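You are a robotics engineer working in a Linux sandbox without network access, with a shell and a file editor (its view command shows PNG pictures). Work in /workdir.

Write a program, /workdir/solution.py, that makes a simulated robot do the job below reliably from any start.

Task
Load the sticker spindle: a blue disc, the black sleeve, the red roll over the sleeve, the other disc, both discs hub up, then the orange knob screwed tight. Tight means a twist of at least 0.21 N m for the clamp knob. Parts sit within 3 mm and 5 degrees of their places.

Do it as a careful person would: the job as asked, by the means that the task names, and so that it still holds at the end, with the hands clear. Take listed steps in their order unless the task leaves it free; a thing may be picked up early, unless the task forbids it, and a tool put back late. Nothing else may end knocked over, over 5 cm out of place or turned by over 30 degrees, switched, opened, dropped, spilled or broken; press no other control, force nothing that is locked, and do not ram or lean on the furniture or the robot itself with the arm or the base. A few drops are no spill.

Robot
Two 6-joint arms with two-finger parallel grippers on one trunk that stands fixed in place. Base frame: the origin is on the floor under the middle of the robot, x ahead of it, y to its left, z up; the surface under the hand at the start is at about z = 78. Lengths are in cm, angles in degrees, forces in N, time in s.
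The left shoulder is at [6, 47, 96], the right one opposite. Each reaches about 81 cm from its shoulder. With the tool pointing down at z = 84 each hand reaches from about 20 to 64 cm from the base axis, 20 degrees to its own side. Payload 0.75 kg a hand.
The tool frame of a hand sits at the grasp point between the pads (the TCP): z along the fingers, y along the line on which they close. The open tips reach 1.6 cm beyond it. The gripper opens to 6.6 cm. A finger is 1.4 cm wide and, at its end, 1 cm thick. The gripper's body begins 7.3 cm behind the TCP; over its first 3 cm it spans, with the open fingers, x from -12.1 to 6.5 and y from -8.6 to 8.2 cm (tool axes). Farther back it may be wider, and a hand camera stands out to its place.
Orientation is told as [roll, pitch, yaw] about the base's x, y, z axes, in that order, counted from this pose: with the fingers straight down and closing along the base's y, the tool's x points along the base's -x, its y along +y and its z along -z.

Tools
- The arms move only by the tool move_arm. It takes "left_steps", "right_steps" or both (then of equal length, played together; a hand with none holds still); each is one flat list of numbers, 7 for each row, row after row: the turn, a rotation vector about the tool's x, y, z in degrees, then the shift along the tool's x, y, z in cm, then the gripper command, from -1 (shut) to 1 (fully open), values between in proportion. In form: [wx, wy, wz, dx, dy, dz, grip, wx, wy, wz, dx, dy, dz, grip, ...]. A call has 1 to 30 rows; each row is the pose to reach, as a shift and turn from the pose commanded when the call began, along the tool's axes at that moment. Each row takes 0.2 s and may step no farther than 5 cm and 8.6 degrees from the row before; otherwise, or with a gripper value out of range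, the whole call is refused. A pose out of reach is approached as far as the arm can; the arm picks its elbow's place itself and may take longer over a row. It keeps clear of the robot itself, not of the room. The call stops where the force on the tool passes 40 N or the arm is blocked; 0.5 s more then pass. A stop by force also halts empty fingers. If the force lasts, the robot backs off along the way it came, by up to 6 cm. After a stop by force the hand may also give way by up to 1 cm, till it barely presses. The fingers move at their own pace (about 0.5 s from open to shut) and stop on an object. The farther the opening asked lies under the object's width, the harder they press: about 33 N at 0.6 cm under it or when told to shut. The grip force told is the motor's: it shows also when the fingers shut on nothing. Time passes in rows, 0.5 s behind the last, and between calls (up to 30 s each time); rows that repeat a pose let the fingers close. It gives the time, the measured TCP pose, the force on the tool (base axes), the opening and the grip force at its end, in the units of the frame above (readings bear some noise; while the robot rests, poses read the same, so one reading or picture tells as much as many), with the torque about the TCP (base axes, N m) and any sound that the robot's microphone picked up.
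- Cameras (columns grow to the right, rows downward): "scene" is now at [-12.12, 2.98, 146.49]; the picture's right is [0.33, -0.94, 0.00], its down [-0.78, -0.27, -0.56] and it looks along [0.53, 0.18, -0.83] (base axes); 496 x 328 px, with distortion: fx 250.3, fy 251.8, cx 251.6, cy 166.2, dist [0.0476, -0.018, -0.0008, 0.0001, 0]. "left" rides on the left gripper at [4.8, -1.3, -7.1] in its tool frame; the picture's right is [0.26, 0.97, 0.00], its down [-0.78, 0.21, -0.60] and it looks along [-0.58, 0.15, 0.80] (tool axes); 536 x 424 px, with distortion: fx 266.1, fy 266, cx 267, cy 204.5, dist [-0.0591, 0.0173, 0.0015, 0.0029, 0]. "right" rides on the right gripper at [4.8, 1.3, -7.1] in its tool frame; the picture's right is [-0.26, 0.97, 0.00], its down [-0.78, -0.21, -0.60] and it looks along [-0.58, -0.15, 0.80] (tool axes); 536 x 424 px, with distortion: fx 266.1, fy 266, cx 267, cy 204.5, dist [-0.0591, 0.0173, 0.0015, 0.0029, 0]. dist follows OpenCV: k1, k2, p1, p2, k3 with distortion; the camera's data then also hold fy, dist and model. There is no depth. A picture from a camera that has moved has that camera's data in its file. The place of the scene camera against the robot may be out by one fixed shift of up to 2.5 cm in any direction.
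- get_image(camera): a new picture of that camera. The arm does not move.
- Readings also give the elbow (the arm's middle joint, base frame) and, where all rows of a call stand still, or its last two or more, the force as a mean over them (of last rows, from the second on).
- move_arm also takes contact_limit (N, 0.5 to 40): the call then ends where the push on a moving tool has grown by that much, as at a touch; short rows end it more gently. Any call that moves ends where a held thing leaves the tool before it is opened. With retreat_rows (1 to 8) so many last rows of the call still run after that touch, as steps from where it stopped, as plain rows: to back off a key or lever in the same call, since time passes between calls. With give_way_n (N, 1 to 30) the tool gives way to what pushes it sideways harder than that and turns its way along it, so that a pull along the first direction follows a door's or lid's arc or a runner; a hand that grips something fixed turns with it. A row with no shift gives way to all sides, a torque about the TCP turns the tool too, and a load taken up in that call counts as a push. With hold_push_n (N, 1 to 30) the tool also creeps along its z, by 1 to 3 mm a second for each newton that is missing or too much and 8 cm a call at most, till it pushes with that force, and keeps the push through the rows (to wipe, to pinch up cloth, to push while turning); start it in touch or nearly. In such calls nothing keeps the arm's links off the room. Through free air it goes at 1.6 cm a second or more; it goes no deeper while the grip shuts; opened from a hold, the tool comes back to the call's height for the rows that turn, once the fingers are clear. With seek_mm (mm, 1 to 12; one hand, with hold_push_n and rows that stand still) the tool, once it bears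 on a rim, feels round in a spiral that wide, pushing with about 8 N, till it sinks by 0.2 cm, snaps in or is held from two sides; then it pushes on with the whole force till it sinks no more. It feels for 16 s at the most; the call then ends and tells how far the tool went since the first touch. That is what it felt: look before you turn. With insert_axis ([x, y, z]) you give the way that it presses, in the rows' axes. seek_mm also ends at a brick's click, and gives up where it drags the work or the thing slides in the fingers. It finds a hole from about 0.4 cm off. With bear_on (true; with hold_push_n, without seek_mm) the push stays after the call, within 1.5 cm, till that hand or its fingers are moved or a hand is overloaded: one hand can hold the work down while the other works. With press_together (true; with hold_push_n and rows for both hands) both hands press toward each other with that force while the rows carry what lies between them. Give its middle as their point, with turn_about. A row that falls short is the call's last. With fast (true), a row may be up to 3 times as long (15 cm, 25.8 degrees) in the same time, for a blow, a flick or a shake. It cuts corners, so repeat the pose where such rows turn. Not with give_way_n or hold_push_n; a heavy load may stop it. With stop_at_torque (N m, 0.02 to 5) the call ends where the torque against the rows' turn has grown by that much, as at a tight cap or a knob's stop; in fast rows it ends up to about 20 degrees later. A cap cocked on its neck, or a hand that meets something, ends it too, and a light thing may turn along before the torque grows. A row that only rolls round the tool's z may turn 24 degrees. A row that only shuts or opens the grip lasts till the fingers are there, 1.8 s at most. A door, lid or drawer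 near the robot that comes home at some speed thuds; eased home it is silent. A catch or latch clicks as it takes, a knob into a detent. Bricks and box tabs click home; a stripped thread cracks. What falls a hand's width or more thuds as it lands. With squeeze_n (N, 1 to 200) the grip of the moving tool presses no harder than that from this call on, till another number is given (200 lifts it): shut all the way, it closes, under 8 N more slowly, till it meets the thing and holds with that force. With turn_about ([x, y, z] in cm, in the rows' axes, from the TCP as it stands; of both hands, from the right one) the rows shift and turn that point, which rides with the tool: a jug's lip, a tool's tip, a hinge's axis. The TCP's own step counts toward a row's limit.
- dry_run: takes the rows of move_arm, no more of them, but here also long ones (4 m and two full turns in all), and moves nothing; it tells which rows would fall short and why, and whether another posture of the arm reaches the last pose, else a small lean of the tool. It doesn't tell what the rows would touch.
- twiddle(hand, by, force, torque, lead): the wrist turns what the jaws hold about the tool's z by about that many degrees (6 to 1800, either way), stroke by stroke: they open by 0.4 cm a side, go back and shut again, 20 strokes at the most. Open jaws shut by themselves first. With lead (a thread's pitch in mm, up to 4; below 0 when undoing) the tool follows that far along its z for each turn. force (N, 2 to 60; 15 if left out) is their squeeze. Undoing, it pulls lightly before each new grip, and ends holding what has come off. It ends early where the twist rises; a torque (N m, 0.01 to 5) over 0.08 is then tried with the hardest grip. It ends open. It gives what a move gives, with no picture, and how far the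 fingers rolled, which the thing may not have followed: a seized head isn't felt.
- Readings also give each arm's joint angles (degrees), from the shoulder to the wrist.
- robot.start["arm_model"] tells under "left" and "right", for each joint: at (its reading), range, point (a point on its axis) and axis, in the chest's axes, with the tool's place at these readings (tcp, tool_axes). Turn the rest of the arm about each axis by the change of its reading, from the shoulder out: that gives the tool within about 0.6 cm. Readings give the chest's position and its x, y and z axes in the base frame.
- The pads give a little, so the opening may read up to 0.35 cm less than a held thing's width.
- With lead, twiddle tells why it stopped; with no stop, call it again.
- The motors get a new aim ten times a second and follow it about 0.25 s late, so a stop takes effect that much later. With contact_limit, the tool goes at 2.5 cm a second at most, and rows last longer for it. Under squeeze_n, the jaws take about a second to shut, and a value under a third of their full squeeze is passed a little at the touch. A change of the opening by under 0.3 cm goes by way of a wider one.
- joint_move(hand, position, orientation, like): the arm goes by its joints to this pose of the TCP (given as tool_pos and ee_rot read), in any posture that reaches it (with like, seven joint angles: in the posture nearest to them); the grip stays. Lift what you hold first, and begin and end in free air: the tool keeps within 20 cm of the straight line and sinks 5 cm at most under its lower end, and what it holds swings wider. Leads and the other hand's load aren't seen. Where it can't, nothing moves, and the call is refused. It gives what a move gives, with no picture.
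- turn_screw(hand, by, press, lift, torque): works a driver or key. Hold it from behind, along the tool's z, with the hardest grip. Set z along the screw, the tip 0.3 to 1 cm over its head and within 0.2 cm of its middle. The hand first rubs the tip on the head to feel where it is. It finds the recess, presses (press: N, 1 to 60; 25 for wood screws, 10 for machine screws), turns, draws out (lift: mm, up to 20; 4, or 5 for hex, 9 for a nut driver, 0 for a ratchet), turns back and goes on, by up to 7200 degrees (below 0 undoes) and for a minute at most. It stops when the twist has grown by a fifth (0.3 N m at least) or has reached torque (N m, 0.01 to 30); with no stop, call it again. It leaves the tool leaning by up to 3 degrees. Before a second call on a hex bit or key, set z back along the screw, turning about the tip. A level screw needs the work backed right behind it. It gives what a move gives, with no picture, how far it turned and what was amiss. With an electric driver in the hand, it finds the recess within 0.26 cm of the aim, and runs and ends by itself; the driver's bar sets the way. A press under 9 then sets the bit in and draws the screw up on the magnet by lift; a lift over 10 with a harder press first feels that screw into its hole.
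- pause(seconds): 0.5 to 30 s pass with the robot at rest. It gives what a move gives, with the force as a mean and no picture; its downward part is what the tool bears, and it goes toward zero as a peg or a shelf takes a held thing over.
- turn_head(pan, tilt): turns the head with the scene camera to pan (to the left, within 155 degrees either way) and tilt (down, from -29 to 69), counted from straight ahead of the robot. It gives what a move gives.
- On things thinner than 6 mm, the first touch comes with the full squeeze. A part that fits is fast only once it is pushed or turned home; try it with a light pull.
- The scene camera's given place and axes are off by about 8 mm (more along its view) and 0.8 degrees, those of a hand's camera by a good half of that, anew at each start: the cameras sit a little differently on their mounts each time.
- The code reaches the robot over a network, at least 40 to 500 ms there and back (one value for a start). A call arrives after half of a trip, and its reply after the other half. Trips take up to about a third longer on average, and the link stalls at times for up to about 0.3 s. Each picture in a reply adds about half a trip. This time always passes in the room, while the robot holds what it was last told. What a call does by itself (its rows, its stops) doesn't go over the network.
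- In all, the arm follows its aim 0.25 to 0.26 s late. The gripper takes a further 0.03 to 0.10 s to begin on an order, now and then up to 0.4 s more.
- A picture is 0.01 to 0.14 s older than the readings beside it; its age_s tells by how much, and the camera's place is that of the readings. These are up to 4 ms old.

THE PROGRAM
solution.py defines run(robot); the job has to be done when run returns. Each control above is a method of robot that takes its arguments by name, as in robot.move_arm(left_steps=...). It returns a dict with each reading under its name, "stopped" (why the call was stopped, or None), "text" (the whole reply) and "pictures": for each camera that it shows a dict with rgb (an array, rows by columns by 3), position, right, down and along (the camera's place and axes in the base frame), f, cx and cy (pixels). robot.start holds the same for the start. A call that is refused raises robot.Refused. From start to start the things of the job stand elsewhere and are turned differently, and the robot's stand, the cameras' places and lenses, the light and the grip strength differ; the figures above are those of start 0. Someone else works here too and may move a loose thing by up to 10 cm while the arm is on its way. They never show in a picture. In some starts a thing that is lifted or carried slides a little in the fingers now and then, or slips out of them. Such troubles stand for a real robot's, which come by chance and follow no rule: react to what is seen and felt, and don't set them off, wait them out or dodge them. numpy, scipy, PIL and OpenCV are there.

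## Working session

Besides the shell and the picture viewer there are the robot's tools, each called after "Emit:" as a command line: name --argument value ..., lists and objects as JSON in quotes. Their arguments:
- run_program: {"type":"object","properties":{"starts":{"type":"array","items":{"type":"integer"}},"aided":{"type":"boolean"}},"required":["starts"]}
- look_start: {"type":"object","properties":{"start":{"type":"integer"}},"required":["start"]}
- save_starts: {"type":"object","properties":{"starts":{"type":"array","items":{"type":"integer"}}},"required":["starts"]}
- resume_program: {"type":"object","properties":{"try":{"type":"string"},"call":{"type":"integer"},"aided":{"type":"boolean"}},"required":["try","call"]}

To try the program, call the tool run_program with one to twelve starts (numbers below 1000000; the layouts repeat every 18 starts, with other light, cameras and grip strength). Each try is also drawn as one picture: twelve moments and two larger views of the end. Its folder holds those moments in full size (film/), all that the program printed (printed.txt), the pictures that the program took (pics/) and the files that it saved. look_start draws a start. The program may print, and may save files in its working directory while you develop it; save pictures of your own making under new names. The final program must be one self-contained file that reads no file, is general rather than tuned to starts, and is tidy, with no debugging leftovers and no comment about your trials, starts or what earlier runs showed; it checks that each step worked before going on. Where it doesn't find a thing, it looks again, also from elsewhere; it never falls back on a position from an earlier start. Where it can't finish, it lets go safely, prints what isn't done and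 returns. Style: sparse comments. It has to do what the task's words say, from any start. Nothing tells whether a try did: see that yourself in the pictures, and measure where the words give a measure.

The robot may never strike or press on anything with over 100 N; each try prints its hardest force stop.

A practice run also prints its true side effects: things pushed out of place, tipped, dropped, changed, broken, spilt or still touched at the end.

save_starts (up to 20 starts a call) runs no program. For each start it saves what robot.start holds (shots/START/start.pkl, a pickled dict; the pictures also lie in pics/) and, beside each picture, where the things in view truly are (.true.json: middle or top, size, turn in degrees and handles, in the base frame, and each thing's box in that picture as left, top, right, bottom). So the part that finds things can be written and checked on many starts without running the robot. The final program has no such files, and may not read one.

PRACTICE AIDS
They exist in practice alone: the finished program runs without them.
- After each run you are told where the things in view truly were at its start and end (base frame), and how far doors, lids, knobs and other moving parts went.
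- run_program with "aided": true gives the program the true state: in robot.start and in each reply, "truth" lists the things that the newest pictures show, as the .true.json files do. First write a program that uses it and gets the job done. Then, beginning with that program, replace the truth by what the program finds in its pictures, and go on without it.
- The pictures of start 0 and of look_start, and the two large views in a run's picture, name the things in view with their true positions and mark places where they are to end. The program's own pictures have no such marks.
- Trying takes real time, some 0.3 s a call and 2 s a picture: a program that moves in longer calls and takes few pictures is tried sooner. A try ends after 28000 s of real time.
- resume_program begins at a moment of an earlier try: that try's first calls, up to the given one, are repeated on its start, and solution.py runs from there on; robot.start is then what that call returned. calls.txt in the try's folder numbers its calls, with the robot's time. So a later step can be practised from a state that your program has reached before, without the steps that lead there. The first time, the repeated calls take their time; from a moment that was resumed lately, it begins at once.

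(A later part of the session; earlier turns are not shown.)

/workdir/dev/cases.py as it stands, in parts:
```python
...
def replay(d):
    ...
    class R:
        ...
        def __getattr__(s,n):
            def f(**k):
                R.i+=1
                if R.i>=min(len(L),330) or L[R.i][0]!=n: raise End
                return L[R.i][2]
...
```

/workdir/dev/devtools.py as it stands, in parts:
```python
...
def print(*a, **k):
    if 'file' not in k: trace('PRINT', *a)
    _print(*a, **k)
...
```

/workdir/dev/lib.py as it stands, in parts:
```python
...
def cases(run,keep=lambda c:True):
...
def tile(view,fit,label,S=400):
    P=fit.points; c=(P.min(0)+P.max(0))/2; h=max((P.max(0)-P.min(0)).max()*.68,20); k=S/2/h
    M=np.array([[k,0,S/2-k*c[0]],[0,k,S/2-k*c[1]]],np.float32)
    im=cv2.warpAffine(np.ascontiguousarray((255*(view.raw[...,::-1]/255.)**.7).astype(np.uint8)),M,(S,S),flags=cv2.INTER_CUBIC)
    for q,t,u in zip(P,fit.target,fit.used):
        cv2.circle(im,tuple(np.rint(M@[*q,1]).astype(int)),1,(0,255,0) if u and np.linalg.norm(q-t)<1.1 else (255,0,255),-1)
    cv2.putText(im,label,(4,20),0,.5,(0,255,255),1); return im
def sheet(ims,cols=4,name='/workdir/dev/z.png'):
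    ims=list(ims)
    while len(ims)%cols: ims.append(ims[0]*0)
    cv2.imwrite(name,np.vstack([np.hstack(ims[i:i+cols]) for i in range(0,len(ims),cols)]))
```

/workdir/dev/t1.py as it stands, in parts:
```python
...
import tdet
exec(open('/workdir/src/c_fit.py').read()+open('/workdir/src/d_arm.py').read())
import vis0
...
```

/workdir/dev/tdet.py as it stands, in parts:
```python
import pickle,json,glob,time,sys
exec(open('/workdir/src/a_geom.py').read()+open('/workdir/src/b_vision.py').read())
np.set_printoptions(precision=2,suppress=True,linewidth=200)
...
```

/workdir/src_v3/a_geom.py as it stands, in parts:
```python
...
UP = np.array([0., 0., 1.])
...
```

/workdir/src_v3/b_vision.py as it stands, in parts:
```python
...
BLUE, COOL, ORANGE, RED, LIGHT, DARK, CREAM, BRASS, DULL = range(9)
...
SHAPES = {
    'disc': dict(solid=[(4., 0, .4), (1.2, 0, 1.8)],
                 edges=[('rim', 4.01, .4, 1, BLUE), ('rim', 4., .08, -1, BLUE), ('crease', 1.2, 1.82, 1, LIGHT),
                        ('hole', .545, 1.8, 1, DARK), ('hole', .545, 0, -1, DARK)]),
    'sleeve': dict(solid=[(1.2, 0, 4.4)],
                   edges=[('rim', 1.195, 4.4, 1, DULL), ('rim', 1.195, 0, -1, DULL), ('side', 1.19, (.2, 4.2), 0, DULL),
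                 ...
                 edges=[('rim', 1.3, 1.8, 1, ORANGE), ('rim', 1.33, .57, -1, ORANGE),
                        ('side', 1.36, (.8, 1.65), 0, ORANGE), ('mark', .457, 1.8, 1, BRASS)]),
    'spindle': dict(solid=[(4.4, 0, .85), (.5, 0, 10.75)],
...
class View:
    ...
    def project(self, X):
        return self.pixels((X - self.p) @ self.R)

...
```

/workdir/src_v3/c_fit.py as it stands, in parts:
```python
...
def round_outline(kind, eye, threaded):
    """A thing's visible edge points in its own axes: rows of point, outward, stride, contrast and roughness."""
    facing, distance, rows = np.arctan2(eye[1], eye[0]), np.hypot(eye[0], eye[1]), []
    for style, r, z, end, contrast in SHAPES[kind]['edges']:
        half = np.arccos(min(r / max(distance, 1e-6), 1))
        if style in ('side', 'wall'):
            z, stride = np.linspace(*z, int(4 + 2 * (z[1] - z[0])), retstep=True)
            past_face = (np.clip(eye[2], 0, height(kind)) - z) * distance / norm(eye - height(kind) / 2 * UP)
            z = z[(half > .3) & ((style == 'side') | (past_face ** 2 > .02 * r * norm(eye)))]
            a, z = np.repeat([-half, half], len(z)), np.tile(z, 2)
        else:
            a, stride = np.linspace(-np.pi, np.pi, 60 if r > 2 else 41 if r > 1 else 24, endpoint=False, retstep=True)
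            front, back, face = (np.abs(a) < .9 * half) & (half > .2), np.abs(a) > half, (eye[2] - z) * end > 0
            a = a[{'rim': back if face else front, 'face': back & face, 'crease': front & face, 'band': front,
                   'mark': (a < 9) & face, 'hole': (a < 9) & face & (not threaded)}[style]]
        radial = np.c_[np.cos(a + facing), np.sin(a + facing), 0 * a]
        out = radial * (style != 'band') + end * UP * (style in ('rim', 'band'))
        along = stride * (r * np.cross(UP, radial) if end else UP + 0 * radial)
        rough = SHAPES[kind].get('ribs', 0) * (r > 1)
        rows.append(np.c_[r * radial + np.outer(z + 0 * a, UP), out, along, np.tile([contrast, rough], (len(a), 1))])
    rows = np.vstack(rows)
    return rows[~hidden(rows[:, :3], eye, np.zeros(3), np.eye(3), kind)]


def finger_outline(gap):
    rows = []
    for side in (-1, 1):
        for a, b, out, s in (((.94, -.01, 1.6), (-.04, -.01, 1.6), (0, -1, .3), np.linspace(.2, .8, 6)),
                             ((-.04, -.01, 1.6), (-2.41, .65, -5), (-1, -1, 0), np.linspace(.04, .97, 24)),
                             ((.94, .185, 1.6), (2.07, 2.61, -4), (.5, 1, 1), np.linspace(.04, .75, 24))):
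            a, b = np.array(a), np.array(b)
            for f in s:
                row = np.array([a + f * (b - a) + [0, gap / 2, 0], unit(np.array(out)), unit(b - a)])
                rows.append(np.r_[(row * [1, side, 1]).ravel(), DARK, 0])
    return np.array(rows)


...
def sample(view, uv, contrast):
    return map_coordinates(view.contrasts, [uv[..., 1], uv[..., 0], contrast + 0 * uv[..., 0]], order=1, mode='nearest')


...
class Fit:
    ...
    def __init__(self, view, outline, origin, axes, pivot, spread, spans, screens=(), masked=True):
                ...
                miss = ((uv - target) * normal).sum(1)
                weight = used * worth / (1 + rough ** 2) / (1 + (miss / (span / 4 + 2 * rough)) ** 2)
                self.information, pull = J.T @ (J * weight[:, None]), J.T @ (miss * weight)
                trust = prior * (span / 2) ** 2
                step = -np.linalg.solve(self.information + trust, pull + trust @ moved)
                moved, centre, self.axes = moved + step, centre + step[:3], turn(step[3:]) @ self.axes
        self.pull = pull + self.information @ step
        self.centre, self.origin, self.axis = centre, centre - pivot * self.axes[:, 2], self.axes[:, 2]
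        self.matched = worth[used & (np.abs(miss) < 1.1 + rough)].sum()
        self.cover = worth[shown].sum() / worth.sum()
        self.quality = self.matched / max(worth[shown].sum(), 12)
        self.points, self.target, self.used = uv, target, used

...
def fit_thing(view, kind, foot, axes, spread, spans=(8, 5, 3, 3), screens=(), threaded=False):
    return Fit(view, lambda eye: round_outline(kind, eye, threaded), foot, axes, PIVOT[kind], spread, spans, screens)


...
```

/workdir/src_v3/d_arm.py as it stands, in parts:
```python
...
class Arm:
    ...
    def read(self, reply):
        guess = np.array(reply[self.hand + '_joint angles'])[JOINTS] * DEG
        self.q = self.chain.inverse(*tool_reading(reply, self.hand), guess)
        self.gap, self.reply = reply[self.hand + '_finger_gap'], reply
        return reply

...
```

```bash
cd /workdir; cat dev/zoom.py dev/show.py; grep -n "knob" runs/016_start1/trace.txt | sed -n '/^[0-9]*:\[2[2-9]/p' | head -50; grep -n "sleeve" runs/016_start2/trace.txt | sed -n '/:\[\(9[5-9]\|1[0-3]\)/p' | head -40
```

```text
import sys,pickle,cv2,numpy as np,glob
# zoom.py run:call[:kind] ...   close-up round the last fit of each picture, raw and overlaid
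ims=[];cache={}
for a in sys.argv[1:]:
    run,i,*kind=a.split(':'); i=int(i); d=glob.glob(f'/workdir/runs/{run}*')[0]
    if d not in cache: cache={d:(pickle.load(open(d+'/log.pkl','rb')),pickle.load(open(d+'/fits.pkl','rb')))}
    L,F=cache[d]
    while not L[i][2].get('pictures'): i+=1
    rgb=list(L[i][2]['pictures'].values())[0]['rgb']
    n,name,P,T,U=[f for f in F if f[0]==i and (not kind or f[1]==kind[0])][-1]
    c=(P.min(0)+P.max(0))/2; h=(P.max(0)-P.min(0)).max()*.68; S=400; k=S/2/h
    M=np.array([[k,0,S/2-k*c[0]],[0,k,S/2-k*c[1]]],np.float32)
    im=cv2.warpAffine(np.ascontiguousarray((255*(rgb[...,::-1]/255.)**.7).astype(np.uint8)),M,(S,S),flags=cv2.INTER_CUBIC)
    for q,t,u in zip(P,T,U):
        cv2.circle(im,tuple(np.rint(M@[*q,1]).astype(int)),1,(0,255,0) if u and np.linalg.norm(q-t)<1.1 else (255,0,255),-1)
    cv2.putText(im,a,(4,20),0,.6,(0,255,255),1); ims.append(im)
while len(ims)%4: ims.append(ims[0]*0)
cv2.imwrite('/workdir/dev/z.png',np.vstack([np.hstack(ims[i:i+4]) for i in range(0,len(ims),4)]))
import sys,pickle,cv2,numpy as np
run=sys.argv[1]; import glob; d=glob.glob(f'/workdir/runs/{run}*')[0]
L=pickle.load(open(d+'/log.pkl','rb')); F=pickle.load(open(d+'/fits.pkl','rb')); ims=[]
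ids=[int(a) for a in sys.argv[2:]]; k=1 if len(ids)>4 else 1.5
for i in ids:
    while not L[i][2].get('pictures'): i+=1
    p=list(L[i][2]['pictures'].values())[0]; im=np.zeros((424,536,3),np.uint8); a=p['rgb'][:424,:536,::-1]; im[:a.shape[0],:a.shape[1]]=(255*(a/255.)**.8)
    im=cv2.resize(im,None,fx=k,fy=k,interpolation=cv2.INTER_CUBIC)
    for n,name,P,T,U in F:
        if n==i:
            for q,u in zip(P,U):
                if np.abs(q).max()<2000: cv2.circle(im,tuple(np.rint((q+.5)*k-.5).astype(int)),1,(0,255,0) if u else (0,0,255),-1)
    cv2.putText(im,str(i),(4,20),0,.7,(0,255,255),2); ims.append(im)
c=3 if len(ids)>4 else 2
while len(ims)%c: ims.append(ims[0]*0)
cv2.imwrite('/workdir/dev/z.png',np.vstack([np.hstack(ims[i:i+c]) for i in range(0,len(ims),c)]))
206:[224 316] astray knob q 0.11 cover 1.00 [42.75 -6.9  88.03] [-0.01 -0.    1.  ] gap 9.97 colour 0.00
207:[224 316] astray knob q 0.98 cover 1.00 [ 35.01 -10.64  79.7 ] [ 0.24  0.93 -0.28] gap -0.16 colour 0.15
210:[226 320] astray knob q 0.16 cover 1.00 [42.25 -6.7  88.07] [ 0.01 -0.01  1.  ] gap 9.99 colour 0.00
211:[226 320] astray knob q 0.97 cover 1.00 [ 35.67 -10.63  79.57] [-0.32  0.93 -0.17] gap -0.14 colour 0.14
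214:[233 331] right knob lost q 0.74 cover 1.00 [ 3.06  0.25 -0.06]
215:[233 331]    surprise knob lost
216:[233 331] route knob 0.27 right [ 6. 15. 45.] None
220:[235 335] right knob loose q 0.74 cover 1.00 [ 0.04  0.09 -0.32]
224:[237 338] right knob loose q 0.68 cover 1.00 [ 0.09  0.05 -0.47]
225:[243 345] in hand knob q 0.63 cover 1.00 [ 0.1  -0.32  2.59] [-0.21 -0.04  0.59] [-0.01  0.14  0.  ] gap 4.79
226:[243 345] AGAIN knob
227:[243 345] route knob 0.27 right [ 6. 15. 45.] None
231:[246 350] right knob loose q 0.74 cover 1.00 [ 0.14 -0.   -0.32]
235:[248 354] right knob loose q 0.69 cover 1.00 [ 0.17  0.05 -0.51]
236:[252 358] in hand knob q 0.63 cover 1.00 [ 0.14 -0.13  2.6 ] [-0.25 -0.05  0.58] [ 0.09 -0.13 -0.01] gap 4.79
237:[252 358] AGAIN knob
238:[252 358] route knob 0.27 right [ 6. 30. 45.] None
242:[255 364] right knob loose q 0.74 cover 1.00 [ 0.12 -0.   -0.32]
246:[257 368] right knob loose q 0.69 cover 1.00 [ 0.12  0.04 -0.51]
247:[261 372] in hand knob q 0.68 cover 1.00 [ 0.19 -0.1   2.46] [-0.26 -0.07  0.54] [ 0.06  0.05 -0.01] gap 4.79
248:[264 376] in hand knob q 0.70 cover 0.78 [ 0.17 -0.02  2.58] [-0.02 -0.02  0.12] [0.01 1.35 0.01] gap 2.65
249:[266 379] in hand knob q 0.70 cover 0.78 [ 0.22 -0.05  2.45] [ 0.08 -0.03 -0.14] [ 0.29  0.3  -0.03] gap 2.65
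250:[268 382] in hand knob q 0.55 cover 0.78 [ 0.18 -0.03  2.54] [-0.03  0.01  0.1 ] [ 0.03  0.61 -0.  ] gap 2.65
251:[271 385] in hand knob q 0.56 cover 0.78 [ 0.17 -0.03  2.58] [ 0.01 -0.    0.03] [ 0.09  0.86 -0.  ] gap 2.65
254:[273 388] in hand knob q 0.56 cover 0.78 [ 0.17 -0.03  2.57] [ 0.03 -0.   -0.01] [ 0.05  0.94 -0.  ] gap 2.65
256:[275 390] in hand knob q 0.58 cover 0.79 [ 0.18 -0.03  2.57] [ 0.03  0.   -0.01] [ 0.18  1.08 -0.01] gap 2.65
259:[280 397] right knob fitted q 0.75 cover 1.00 [-0.3  -0.17 -0.46]
260:[280 397] seat knob [0.   0.   8.64]
263:[282 400] right knob fitted q 0.89 cover 0.84 [-0.07  0.01  0.18]
264:[282 400] seat knob [0.   0.   8.76]
267:[284 406] right knob fitted q 0.86 cover 0.86 [-0.09  0.    0.13]
268:[284 406] seat knob [0.   0.   8.71]
269:[284 406] PRINT Trying again: the knob is not on its seat
272:[287 410] astray knob q 0.75 cover 1.00 [42.33 -7.24 87.55] [-0.03 -0.02  1.  ] gap 9.43 colour 0.44
273:[287 410] astray knob q 0.00 cover 0.00 [43.33 -6.83 79.44] [0.71 0.71 0.  ] gap 0.00 colour 0.00
274:[287 410] astray knob q 0.00 cover 0.00 [46.76 -7.2  79.44] [-0.5   0.87  0.  ] gap 0.00 colour 0.00
275:[287 410] astray knob q 0.00 cover 0.00 [46.86 -7.08 79.44] [-0.5   0.87  0.  ] gap 0.00 colour 0.00
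276:[287 410] astray knob q 0.00 cover 0.00 [43.52 -2.96 79.44] [ 0.71 -0.71  0.  ] gap 0.00 colour 0.00
279:[289 417] astray knob q 0.74 cover 1.00 [42.57 -7.33 87.58] [ 0.   -0.04  1.  ] gap 9.44 colour 0.31
280:[289 417] astray knob q 0.00 cover 0.00 [41.95 -3.65 79.45] [-0.97 -0.26  0.  ] gap 0.00 colour 0.00
281:[289 417] astray knob q 0.00 cover 0.00 [42.53 -3.53 79.45] [1. 0. 0.] gap 0.00 colour 0.00
283:[294 428] astray knob q 0.71 cover 1.00 [42.49 -7.16 87.29] [-0.01 -0.04  1.  ] gap 9.14 colour 0.30
284:[294 428] astray knob q 0.00 cover 0.00 [40.39 -3.7  79.46] [1. 0. 0.] gap 0.00 colour 0.00
285:[294 428] astray knob q 0.00 cover 0.00 [42.91 -3.52 79.46] [-0.97  0.26  0.  ] gap 0.00 colour 0.00
286:[294 428] astray knob q 0.00 cover 0.00 [43.94 -2.54 79.91] [ 0.  0. -1.] gap 0.00 colour 0.00
288:[296 432] astray knob q 0.71 cover 1.00 [42.46 -7.17 87.26] [-0.01 -0.04  1.  ] gap 9.11 colour 0.32
289:[296 432] astray knob q 0.00 cover 0.00 [40.35 -3.65 79.47] [1. 0. 0.] gap 0.00 colour 0.00
290:[296 432] astray knob q 0.00 cover 0.00 [42.7  -2.4  79.92] [ 0.  0. -1.] gap 0.00 colour 0.00
291:[296 432] astray knob q 0.00 cover 0.00 [43.4  -3.4  79.47] [1. 0. 0.] gap 0.00 colour 0.00
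10:[10 20] left sleeve loose q 1.00 cover 0.34 [ 0.06 -0.15  0.05]
15:[12 23] left sleeve loose q 1.00 cover 1.00 [ 0.02 -0.02 -0.09]
105:[95 133] DROP sleeve way [ 9.13 11.47 12.99]
109:[100 138] left sleeve lost q 0.19 cover 1.00 [ 12.81 -15.3    0.  ]
110:[100 138] astray sleeve q 0.25 cover 0.90 [48.55  6.79 81.77] [0.03 0.01 1.  ] gap 3.53 colour 0.37
111:[100 138] astray sleeve q 0.64 cover 0.16 [48.19  2.25 79.48] [-0.02  1.   -0.03] gap -0.05 colour 0.48
112:[100 138] astray sleeve q 0.35 cover 1.00 [64.46  5.06 79.52] [1.   0.01 0.  ] gap 0.12 colour 0.99
113:[100 138] astray sleeve q 0.35 cover 0.99 [64.4   5.06 79.53] [1.   0.01 0.01] gap 0.12 colour 0.99
114:[100 138] astray sleeve q 0.36 cover 0.73 [51.96  8.79 79.19] [-0.65  0.76  0.06] gap -0.21 colour 0.37
116:[102 144] left sleeve lost q 0.16 cover 1.00 [12.62 -9.75  0.05]
117:[102 144] left sleeve lost q 0.15 cover 1.00 [ 10.64 -10.27  -0.03]
118:[102 144] astray sleeve q 0.00 cover 0.00 [48.07  6.91 81.33] [0. 0. 1.] gap 3.15 colour 0.00
119:[102 144] astray sleeve q 0.50 cover 1.00 [61.04  1.91 79.25] [ 0.14  0.99 -0.09] gap -0.51 colour 0.64
120:[102 144] astray sleeve q 0.49 cover 1.00 [61.07  1.89 79.24] [ 0.14  0.99 -0.09] gap -0.54 colour 0.64
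121:[102 144] astray sleeve q 0.45 cover 1.00 [59.97  5.11 79.18] [1.   0.04 0.08] gap -0.20 colour 0.59
122:[102 144] astray sleeve q 0.48 cover 1.00 [66.    1.85 79.47] [ 0.02  0.99 -0.1 ] gap -0.34 colour 0.37
125:[107 156] left sleeve lost q 0.24 cover 0.90 [ 5.41  5.37 -0.04]
126:[107 156] left sleeve lost q 0.17 cover 0.91 [ 5.75 -5.02 -0.05]
127:[107 156] astray sleeve q 0.43 cover 0.88 [48.26  7.79 82.37] [ 0.   -0.01  1.  ] gap 4.17 colour 0.10
128:[107 156] astray sleeve q 0.56 cover 0.78 [47.07 12.05 78.71] [ 0.98 -0.06  0.2 ] gap -0.65 colour 0.43
129:[107 156] astray sleeve q 0.44 cover 0.74 [46.9   2.3  79.07] [1.   0.05 0.09] gap -0.31 colour 0.42
130:[107 156] astray sleeve q 0.80 cover 0.64 [61.41  1.31 79.09] [0.02 1.   0.04] gap -0.30 colour 0.84
133:[107 156] PRINT Trying again: there is no room to take the sleeve
134:[110 162] left sleeve lost q 0.17 cover 1.00 [11.59 -3.04  0.06]
135:[110 162] left sleeve lost q 0.25 cover 1.00 [ 9.13 -4.82  0.07]
136:[110 162] left sleeve lost q 0.14 cover 1.00 [18.92 -4.56  0.01]
137:[110 162] left sleeve lost q 0.23 cover 1.00 [16.84 -4.35  0.03]
138:[110 162] astray sleeve q 0.17 cover 0.19 [48.1   6.8  88.79] [ 0. -0.  1.] gap 10.62 colour 0.08
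139:[110 162] astray sleeve q 0.48 cover 1.00 [61.21  1.87 79.27] [ 0.07  0.99 -0.07] gap -0.43 colour 0.58
140:[110 162] astray sleeve q 0.50 cover 0.90 [61.27 -5.7  79.09] [-0.    1.    0.01] gap -0.29 colour 0.47
141:[110 162] astray sleeve q 0.49 cover 1.00 [61.32 -3.6  79.  ] [0. 1. 0.] gap -0.37 colour 0.46
142:[110 162] astray sleeve q 0.40 cover 1.00 [69.55  5.22 79.35] [1.   0.   0.04] gap -0.02 colour 0.77
143:[112 167] left sleeve lost q 0.38 cover 1.00 [13.2   1.15 -0.01]
144:[112 167] astray sleeve q 0.33 cover 0.10 [48.29  6.65 82.45] [-0.   -0.01  1.  ] gap 4.27 colour 0.00
145:[112 167] astray sleeve q 0.41 cover 1.00 [61.73  2.27 78.81] [-0.16  0.98  0.11] gap -0.55 colour 0.64
146:[112 167] astray sleeve q 0.29 cover 1.00 [61.54 -1.83 78.91] [-0.01  1.    0.03] gap -0.46 colour 0.76
147:[112 167] astray sleeve q 0.38 cover 1.00 [60.86  6.64 79.06] [0.96 0.27 0.07] gap -0.31 colour 0.17
148:[112 167] astray sleeve q 0.30 cover 1.00 [61.4  -6.06 78.85] [-0.02  1.    0.03] gap -0.53 colour 0.72
151:[117 181] left sleeve lost q 0.16 cover 0.90 [ 5.21  5.02 -0.05]
152:[117 181] left sleeve lost q 0.18 cover 0.83 [ 5.55 -4.93  0.04]
```

```bash
cd /workdir; python dev/zoom.py 016_start1:224:knob 016_start1:233:knob 016_start1:235:knob 016_start1:237:knob 016_start1:243:knob 016_start1:280:knob 016_start1:282:knob 016_start1:284:knob 016_start1:206:knob 016_start1:208:knob 016_start3:340:knob 016_start3:296:knob 2>&1 | tail -3; ls runs/016_start1 runs/016_start1/pics | head -20
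```

```text
    while not L[i][2].get('pictures'): i+=1
              ~^^^
IndexError: list index out of range
runs/016_start1:
calls.txt
film
film.png
fits.pkl
log.pkl
pics
printed.txt
solution.py
trace.txt

runs/016_start1/pics:
000_left.json
000_left.png
000_right.json
000_right.png
000_scene.json
000_scene.png
005_scene.json
005_scene.png
```

```bash
cd /workdir; grep -n "knob" runs/016_start1/trace.txt | sed -n '/:\[\(19\|20\|21\)/p' | head -12;  python dev/zoom.py 016_start1:224:knob 016_start1:233:knob 016_start1:235:knob 016_start1:237:knob 016_start1:243:knob 016_start1:280:knob 016_start1:282:knob 016_start1:284:knob  2>&1 | tail -3
```

```text
31:[19 42] left knob loose q 0.95 cover 0.68 [-0.09 -0.09  0.07]
36:[21 45] left knob loose q 1.00 cover 1.00 [0.02 0.07 0.13]
42:[21 45] knob [34.6  -9.81 77.99] True
186:[201 289] right knob loose q 1.00 cover 0.73 [0.01 0.01 0.07]
190:[203 291] route knob 0.17 right [ 6. 30. 45.] None
194:[205 293] right knob loose q 1.00 cover 1.00 [ 0.05  0.02 -0.09]
198:[207 297] right knob loose q 1.00 cover 1.00 [ 0.06  0.04 -0.12]
199:[211 302] in hand knob q 1.00 cover 1.00 [ 0.34 -0.05  2.06] [-0.07 -0.03  0.16] [ 0.11  0.4  -0.01] gap 4.79
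200:[214 304] in hand knob q 1.00 cover 0.78 [ 0.35 -0.03  2.08] [ 0.03 -0.03  0.02] [ 0.16 -0.02 -0.02] gap 2.63
201:[216 307] in hand knob q 1.00 cover 0.78 [ 0.37 -0.03  2.07] [ 0.02 -0.01 -0.02] [ 0.16  0.34 -0.02] gap 2.63
202:[218 310] DROP knob way [-3.58 -1.22 11.88]
```

View /workdir/dev/z.png

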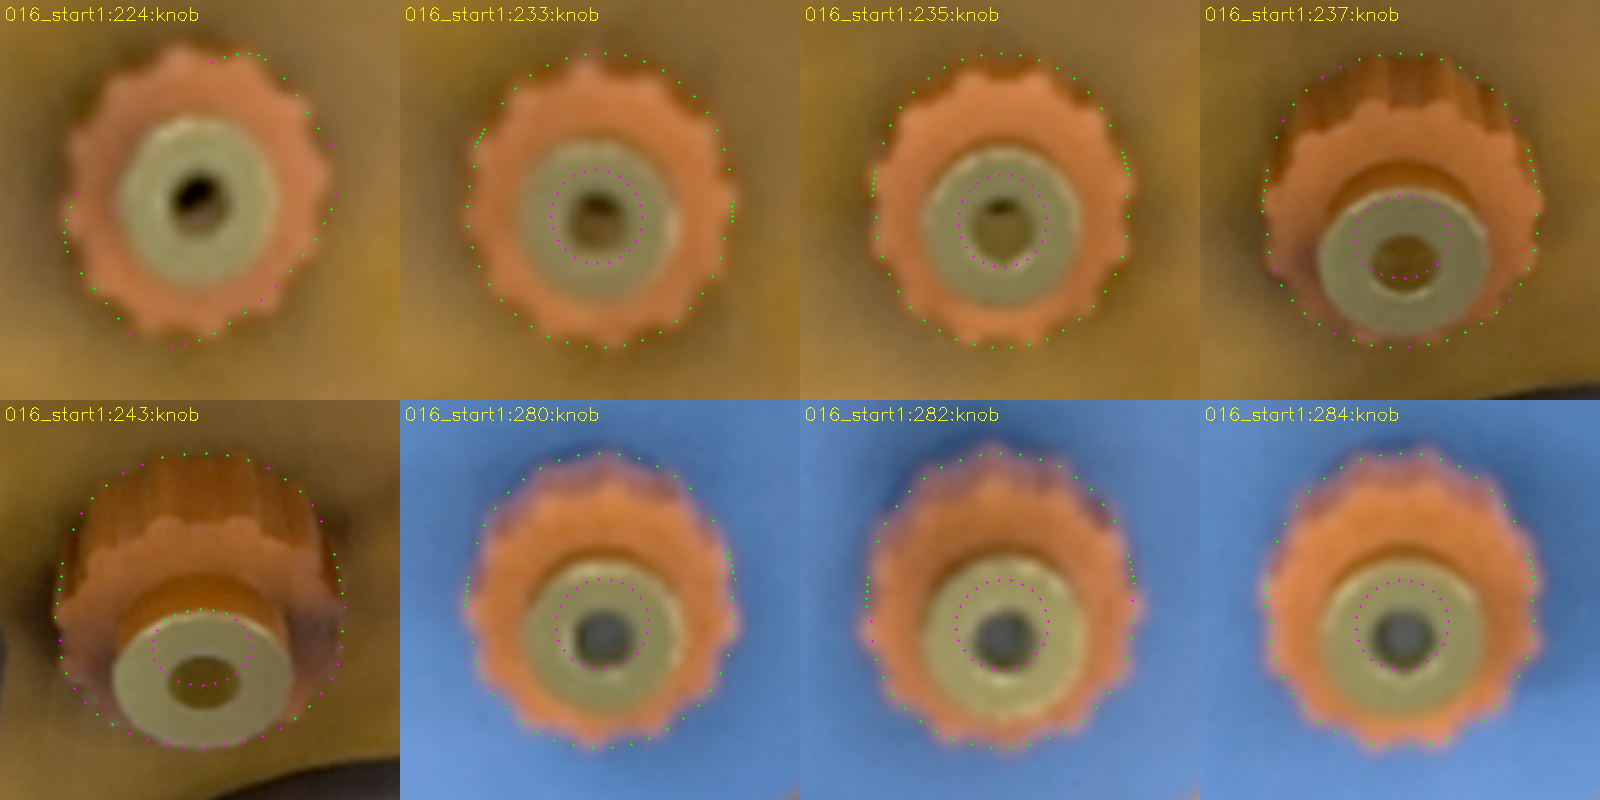

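```bash
cd /workdir; python - <<'E'
import re
p='src/b_vision.py'; s=open(p).read()
s=s.replace("""                        ('side', 1.36, (.8, 1.65), 0, ORANGE), ('mark', .457, 1.8, 1, BRASS)]),""",
"""                        ('side', 1.36, (.8, 1.65), 0, ORANGE), ('mark', .457, 1.8, 1, BRASS),
                        ('mark', .77, 0, -1, BRASS)]),""")
open(p,'w').write(s)
p='src/c_fit.py'; s=open(p).read()
s=s.replace('''    """A thing's visible edge points in its own axes: rows of point, outward, stride, contrast and roughness."""''',
'''    """A thing's visible edges in its own axes: rows of point, outward, stride, contrast, roughness and inner."""''')
s=s.replace("""        rough = SHAPES[kind].get('ribs', 0) * (r > 1)
        rows.append(np.c_[r * radial + np.outer(z + 0 * a, UP), out, along, np.tile([contrast, rough], (len(a), 1))])
""","""        traits = contrast, SHAPES[kind].get('ribs', 0) * (r > 1), style in ('mark', 'hole')
        rows.append(np.c_[r * radial + np.outer(z + 0 * a, UP), out, along, np.tile(traits, (len(a), 1))])
""")
s=s.replace(".ravel(), DARK, 0])",".ravel(), DARK, 0, 0])")
s=s.replace("""        self.matched = worth[used & (np.abs(miss) < 1.1 + rough)].sum()
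        self.cover = worth[shown].sum() / worth.sum()
        self.quality = self.matched / max(worth[shown].sum(), 12)
""","""        hits, inner = worth * used * (np.abs(miss) < 1.1 + rough), rows[:, 11]
        self.matched, self.cover = hits.sum(), worth @ shown / worth.sum()
        self.plain = self.matched / max(worth @ shown, 12)
        self.inner = (hits @ inner, worth * shown @ inner)
        self.quality = min(self.matched / max(worth @ shown, 12), .3 + (hits @ inner + 2) / (worth * shown @ inner + 2))
""")
open(p,'w').write(s)
E
sed -i 's/min(len(L),330)/min(len(L),400)/' dev/cases.py; time python dev/cases.py 016
cat > dev/s5.py <<'E'
import sys,time; sys.path.insert(0,'/workdir/dev')
from lib import *
from collections import defaultdict
S=defaultdict(list); odd=[]; spread=(.3,.1,.3,.03,.06,.01)
for c,v in cases(sys.argv[1],lambda c:c['q']>.5 and c['cover']>.45 and c['kind']!='spindle'):
    if c['inhand']: f=fit_thing(v,c['kind'],*c['hold'],spread,(7,4,3,3),c['screens'],c['threaded'])
    else: f=fit_thing(v,c['kind'],c['foot'],np.eye(3),c['spread'],screens=c['screens'],threaded=c['threaded'])
    S[c['kind'],c['inhand'],c['threaded']].append((f.plain,f.quality))
    if f.quality<f.plain-.03 and f.quality<.8 and f.plain>.6: odd.append((f.quality,tile(v,f,f"{c['run'][4:]}:{c['call']} {f.plain:.2f} {f.quality:.2f} {f.inner[0]:.0f}/{f.inner[1]:.0f}",260)))
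for k in sorted(S):
    a=np.array(S[k]); print(k,len(a),'p3',np.percentile(a,3,axis=0),'p15',np.percentile(a,15,axis=0),'mean',a.mean(0))
print(len(odd)); odd.sort(key=lambda o:o[0])
if odd: sheet([o[1] for o in odd[:24]],6)
E
python dev/s5.py 015
```

```text
[226, 211, 197, 151, 119, 272]
('disc', False, False) 227 p3 [0.98 0.98] p15 [1. 1.] mean [1. 1.]
('disc', False, True) 165 p3 [0.77 0.77] p15 [0.83 0.83] mean [0.9 0.9]
('disc', True, False) 118 p3 [0.84 0.84] p15 [0.89 0.89] mean [0.93 0.93]
('disc', True, True) 71 p3 [0.71 0.71] p15 [0.74 0.74] mean [0.81 0.81]
('knob', False, False) 212 p3 [0.87 0.87] p15 [0.93 0.93] mean [0.97 0.97]
('knob', False, True) 23 p3 [1. 1.] p15 [1. 1.] mean [1. 1.]
('knob', True, False) 55 p3 [0.98 0.98] p15 [0.98 0.98] mean [1. 1.]
('knob', True, True) 13 p3 [0.97 0.97] p15 [1. 1.] mean [1. 1.]
('roll', False, False) 132 p3 [0.74 0.68] p15 [0.78 0.78] mean [0.88 0.87]
('roll', False, True) 11 p3 [0.89 0.89] p15 [0.96 0.96] mean [0.96 0.96]
('roll', True, False) 56 p3 [0.85 0.85] p15 [0.88 0.88] mean [0.92 0.92]
('roll', True, True) 61 p3 [0.86 0.86] p15 [0.89 0.89] mean [0.92 0.92]
('sleeve', False, False) 101 p3 [0.9 0.9] p15 [0.96 0.96] mean [0.99 0.99]
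('sleeve', False, True) 71 p3 [0.93 0.93] p15 [0.98 0.98] mean [0.99 0.99]
('sleeve', True, False) 60 p3 [0.86 0.86] p15 [0.97 0.97] mean [0.98 0.98]
('sleeve', True, True) 33 p3 [0.94 0.94] p15 [0.97 0.97] mean [0.99 0.99]
12
real	4m52.623s
user	8m7.075s
sys	0m7.537s
```

View /workdir/dev/z.png

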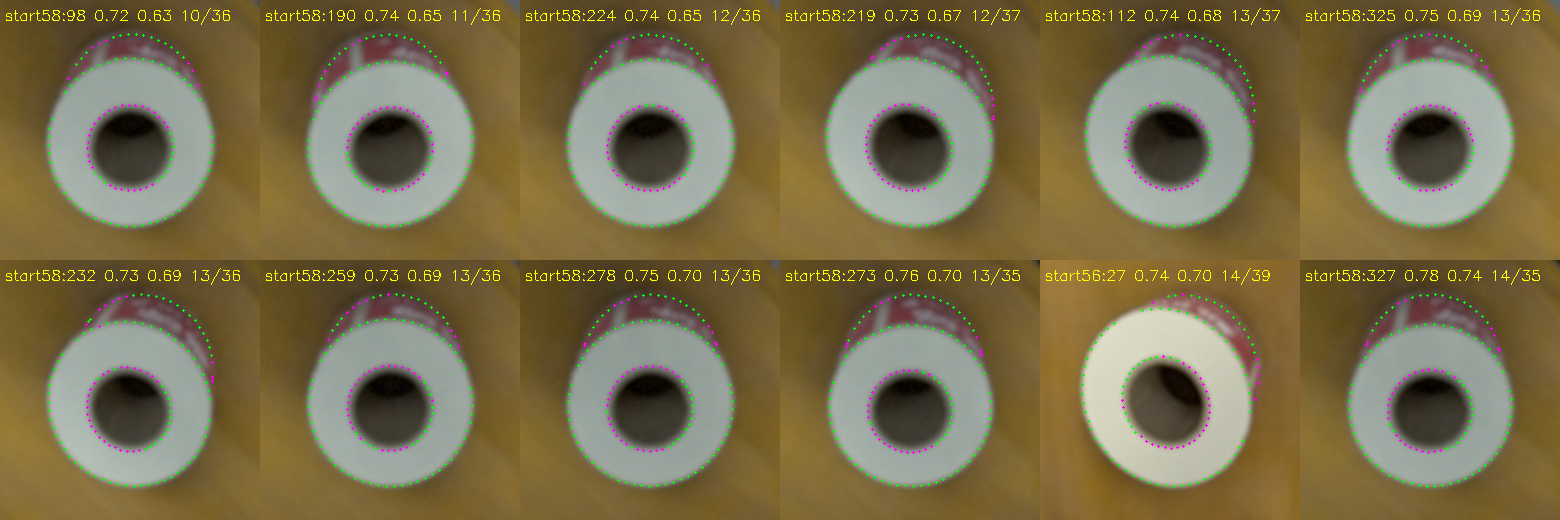

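```bash
cd /workdir; cat > dev/s6.py <<'E'
import sys,time; sys.path.insert(0,'/workdir/dev')
from lib import *
from collections import defaultdict
S=defaultdict(list)
for c,v in cases('015',lambda c:c['q']>.6 and c['cover']>.6 and c['kind']=='roll'):
    o,A=c['origin'],c['axes']
    rs=np.arange(1.1,1.75,.01); a=np.linspace(0,2*np.pi,40,endpoint=False)
    X=o+np.stack([np.outer(rs,np.cos(a)),np.outer(rs,np.sin(a)),5.6+0*np.outer(rs,a)],-1)@A.T
    pr=sample(v,v.project(X),np.full(len(a),DARK)).mean(1); d=pr[:-8]-pr[8:]
    S[c['run'][4:],c['inhand']].append(rs[4:-4][d.argmax()])
for k in sorted(S): print(k,len(S[k]),np.percentile(S[k],[0,50,100]))
E
python dev/s6.py
```

```text
('start40', False) 5 [1.45 1.47 1.47]
('start40', True) 10 [1.46 1.46 1.46]
('start48', False) 8 [1.32 1.47 1.47]
('start48', True) 10 [1.46 1.46 1.46]
('start51', False) 14 [1.44 1.47 1.49]
('start51', True) 9 [1.47 1.47 1.47]
('start53', False) 12 [1.3  1.47 1.48]
('start53', True) 10 [1.46 1.47 1.47]
('start54', False) 8 [1.35 1.47 1.47]
('start54', True) 11 [1.46 1.46 1.47]
('start55', False) 10 [1.37 1.47 1.47]
('start55', True) 10 [1.46 1.47 1.47]
('start56', False) 12 [1.33 1.41 1.46]
('start56', True) 10 [1.45 1.46 1.46]
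('start57', False) 7 [1.43 1.46 1.46]
('start57', True) 13 [1.46 1.46 1.46]
('start58', False) 35 [1.38 1.4  1.46]
('start58', True) 1 [1.46 1.46 1.46]
('start59', False) 7 [1.38 1.46 1.46]
('start59', True) 10 [1.46 1.46 1.46]
('start60', False) 7 [1.32 1.47 1.48]
('start60', True) 10 [1.46 1.46 1.46]
('start61', False) 8 [1.35 1.45 1.47]
('start61', True) 13 [1.46 1.46 1.46]
```

```bash
cd /workdir; sed -i "s/(r > 1), style in ('mark', 'hole')/(r > 1), r < 1/" src/c_fit.py; python dev/s5.py 016
```

```text
('disc', False, False) 133 p3 [0.94 0.94] p15 [1. 1.] mean [0.99 0.99]
('disc', False, True) 141 p3 [0.69 0.69] p15 [0.81 0.81] mean [0.9 0.9]
('disc', True, False) 61 p3 [0.91 0.91] p15 [0.93 0.93] mean [0.96 0.96]
('disc', True, True) 22 p3 [0.76 0.76] p15 [0.81 0.81] mean [0.88 0.88]
('knob', False, False) 105 p3 [0.74 0.43] p15 [0.94 0.94] mean [0.96 0.94]
('knob', False, True) 16 p3 [0.75 0.43] p15 [0.75 0.43] mean [0.87 0.63]
('knob', True, False) 23 p3 [0.56 0.56] p15 [0.64 0.62] mean [0.88 0.87]
('knob', True, True) 4 p3 [0.56 0.56] p15 [0.57 0.57] mean [0.78 0.78]
('roll', False, False) 61 p3 [0.59 0.59] p15 [0.8 0.8] mean [0.88 0.88]
('roll', False, True) 9 p3 [0.79 0.79] p15 [0.81 0.81] mean [0.89 0.89]
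('roll', True, False) 37 p3 [0.77 0.77] p15 [0.83 0.83] mean [0.89 0.89]
('roll', True, True) 12 p3 [0.82 0.82] p15 [0.84 0.84] mean [0.88 0.88]
('sleeve', False, False) 87 p3 [0.83 0.83] p15 [0.96 0.96] mean [0.98 0.98]
('sleeve', False, True) 15 p3 [0.96 0.96] p15 [0.97 0.97] mean [0.99 0.99]
('sleeve', True, False) 54 p3 [0.75 0.75] p15 [0.93 0.93] mean [0.96 0.96]
('sleeve', True, True) 8 p3 [0.94 0.94] p15 [0.97 0.97] mean [0.99 0.99]
24
```

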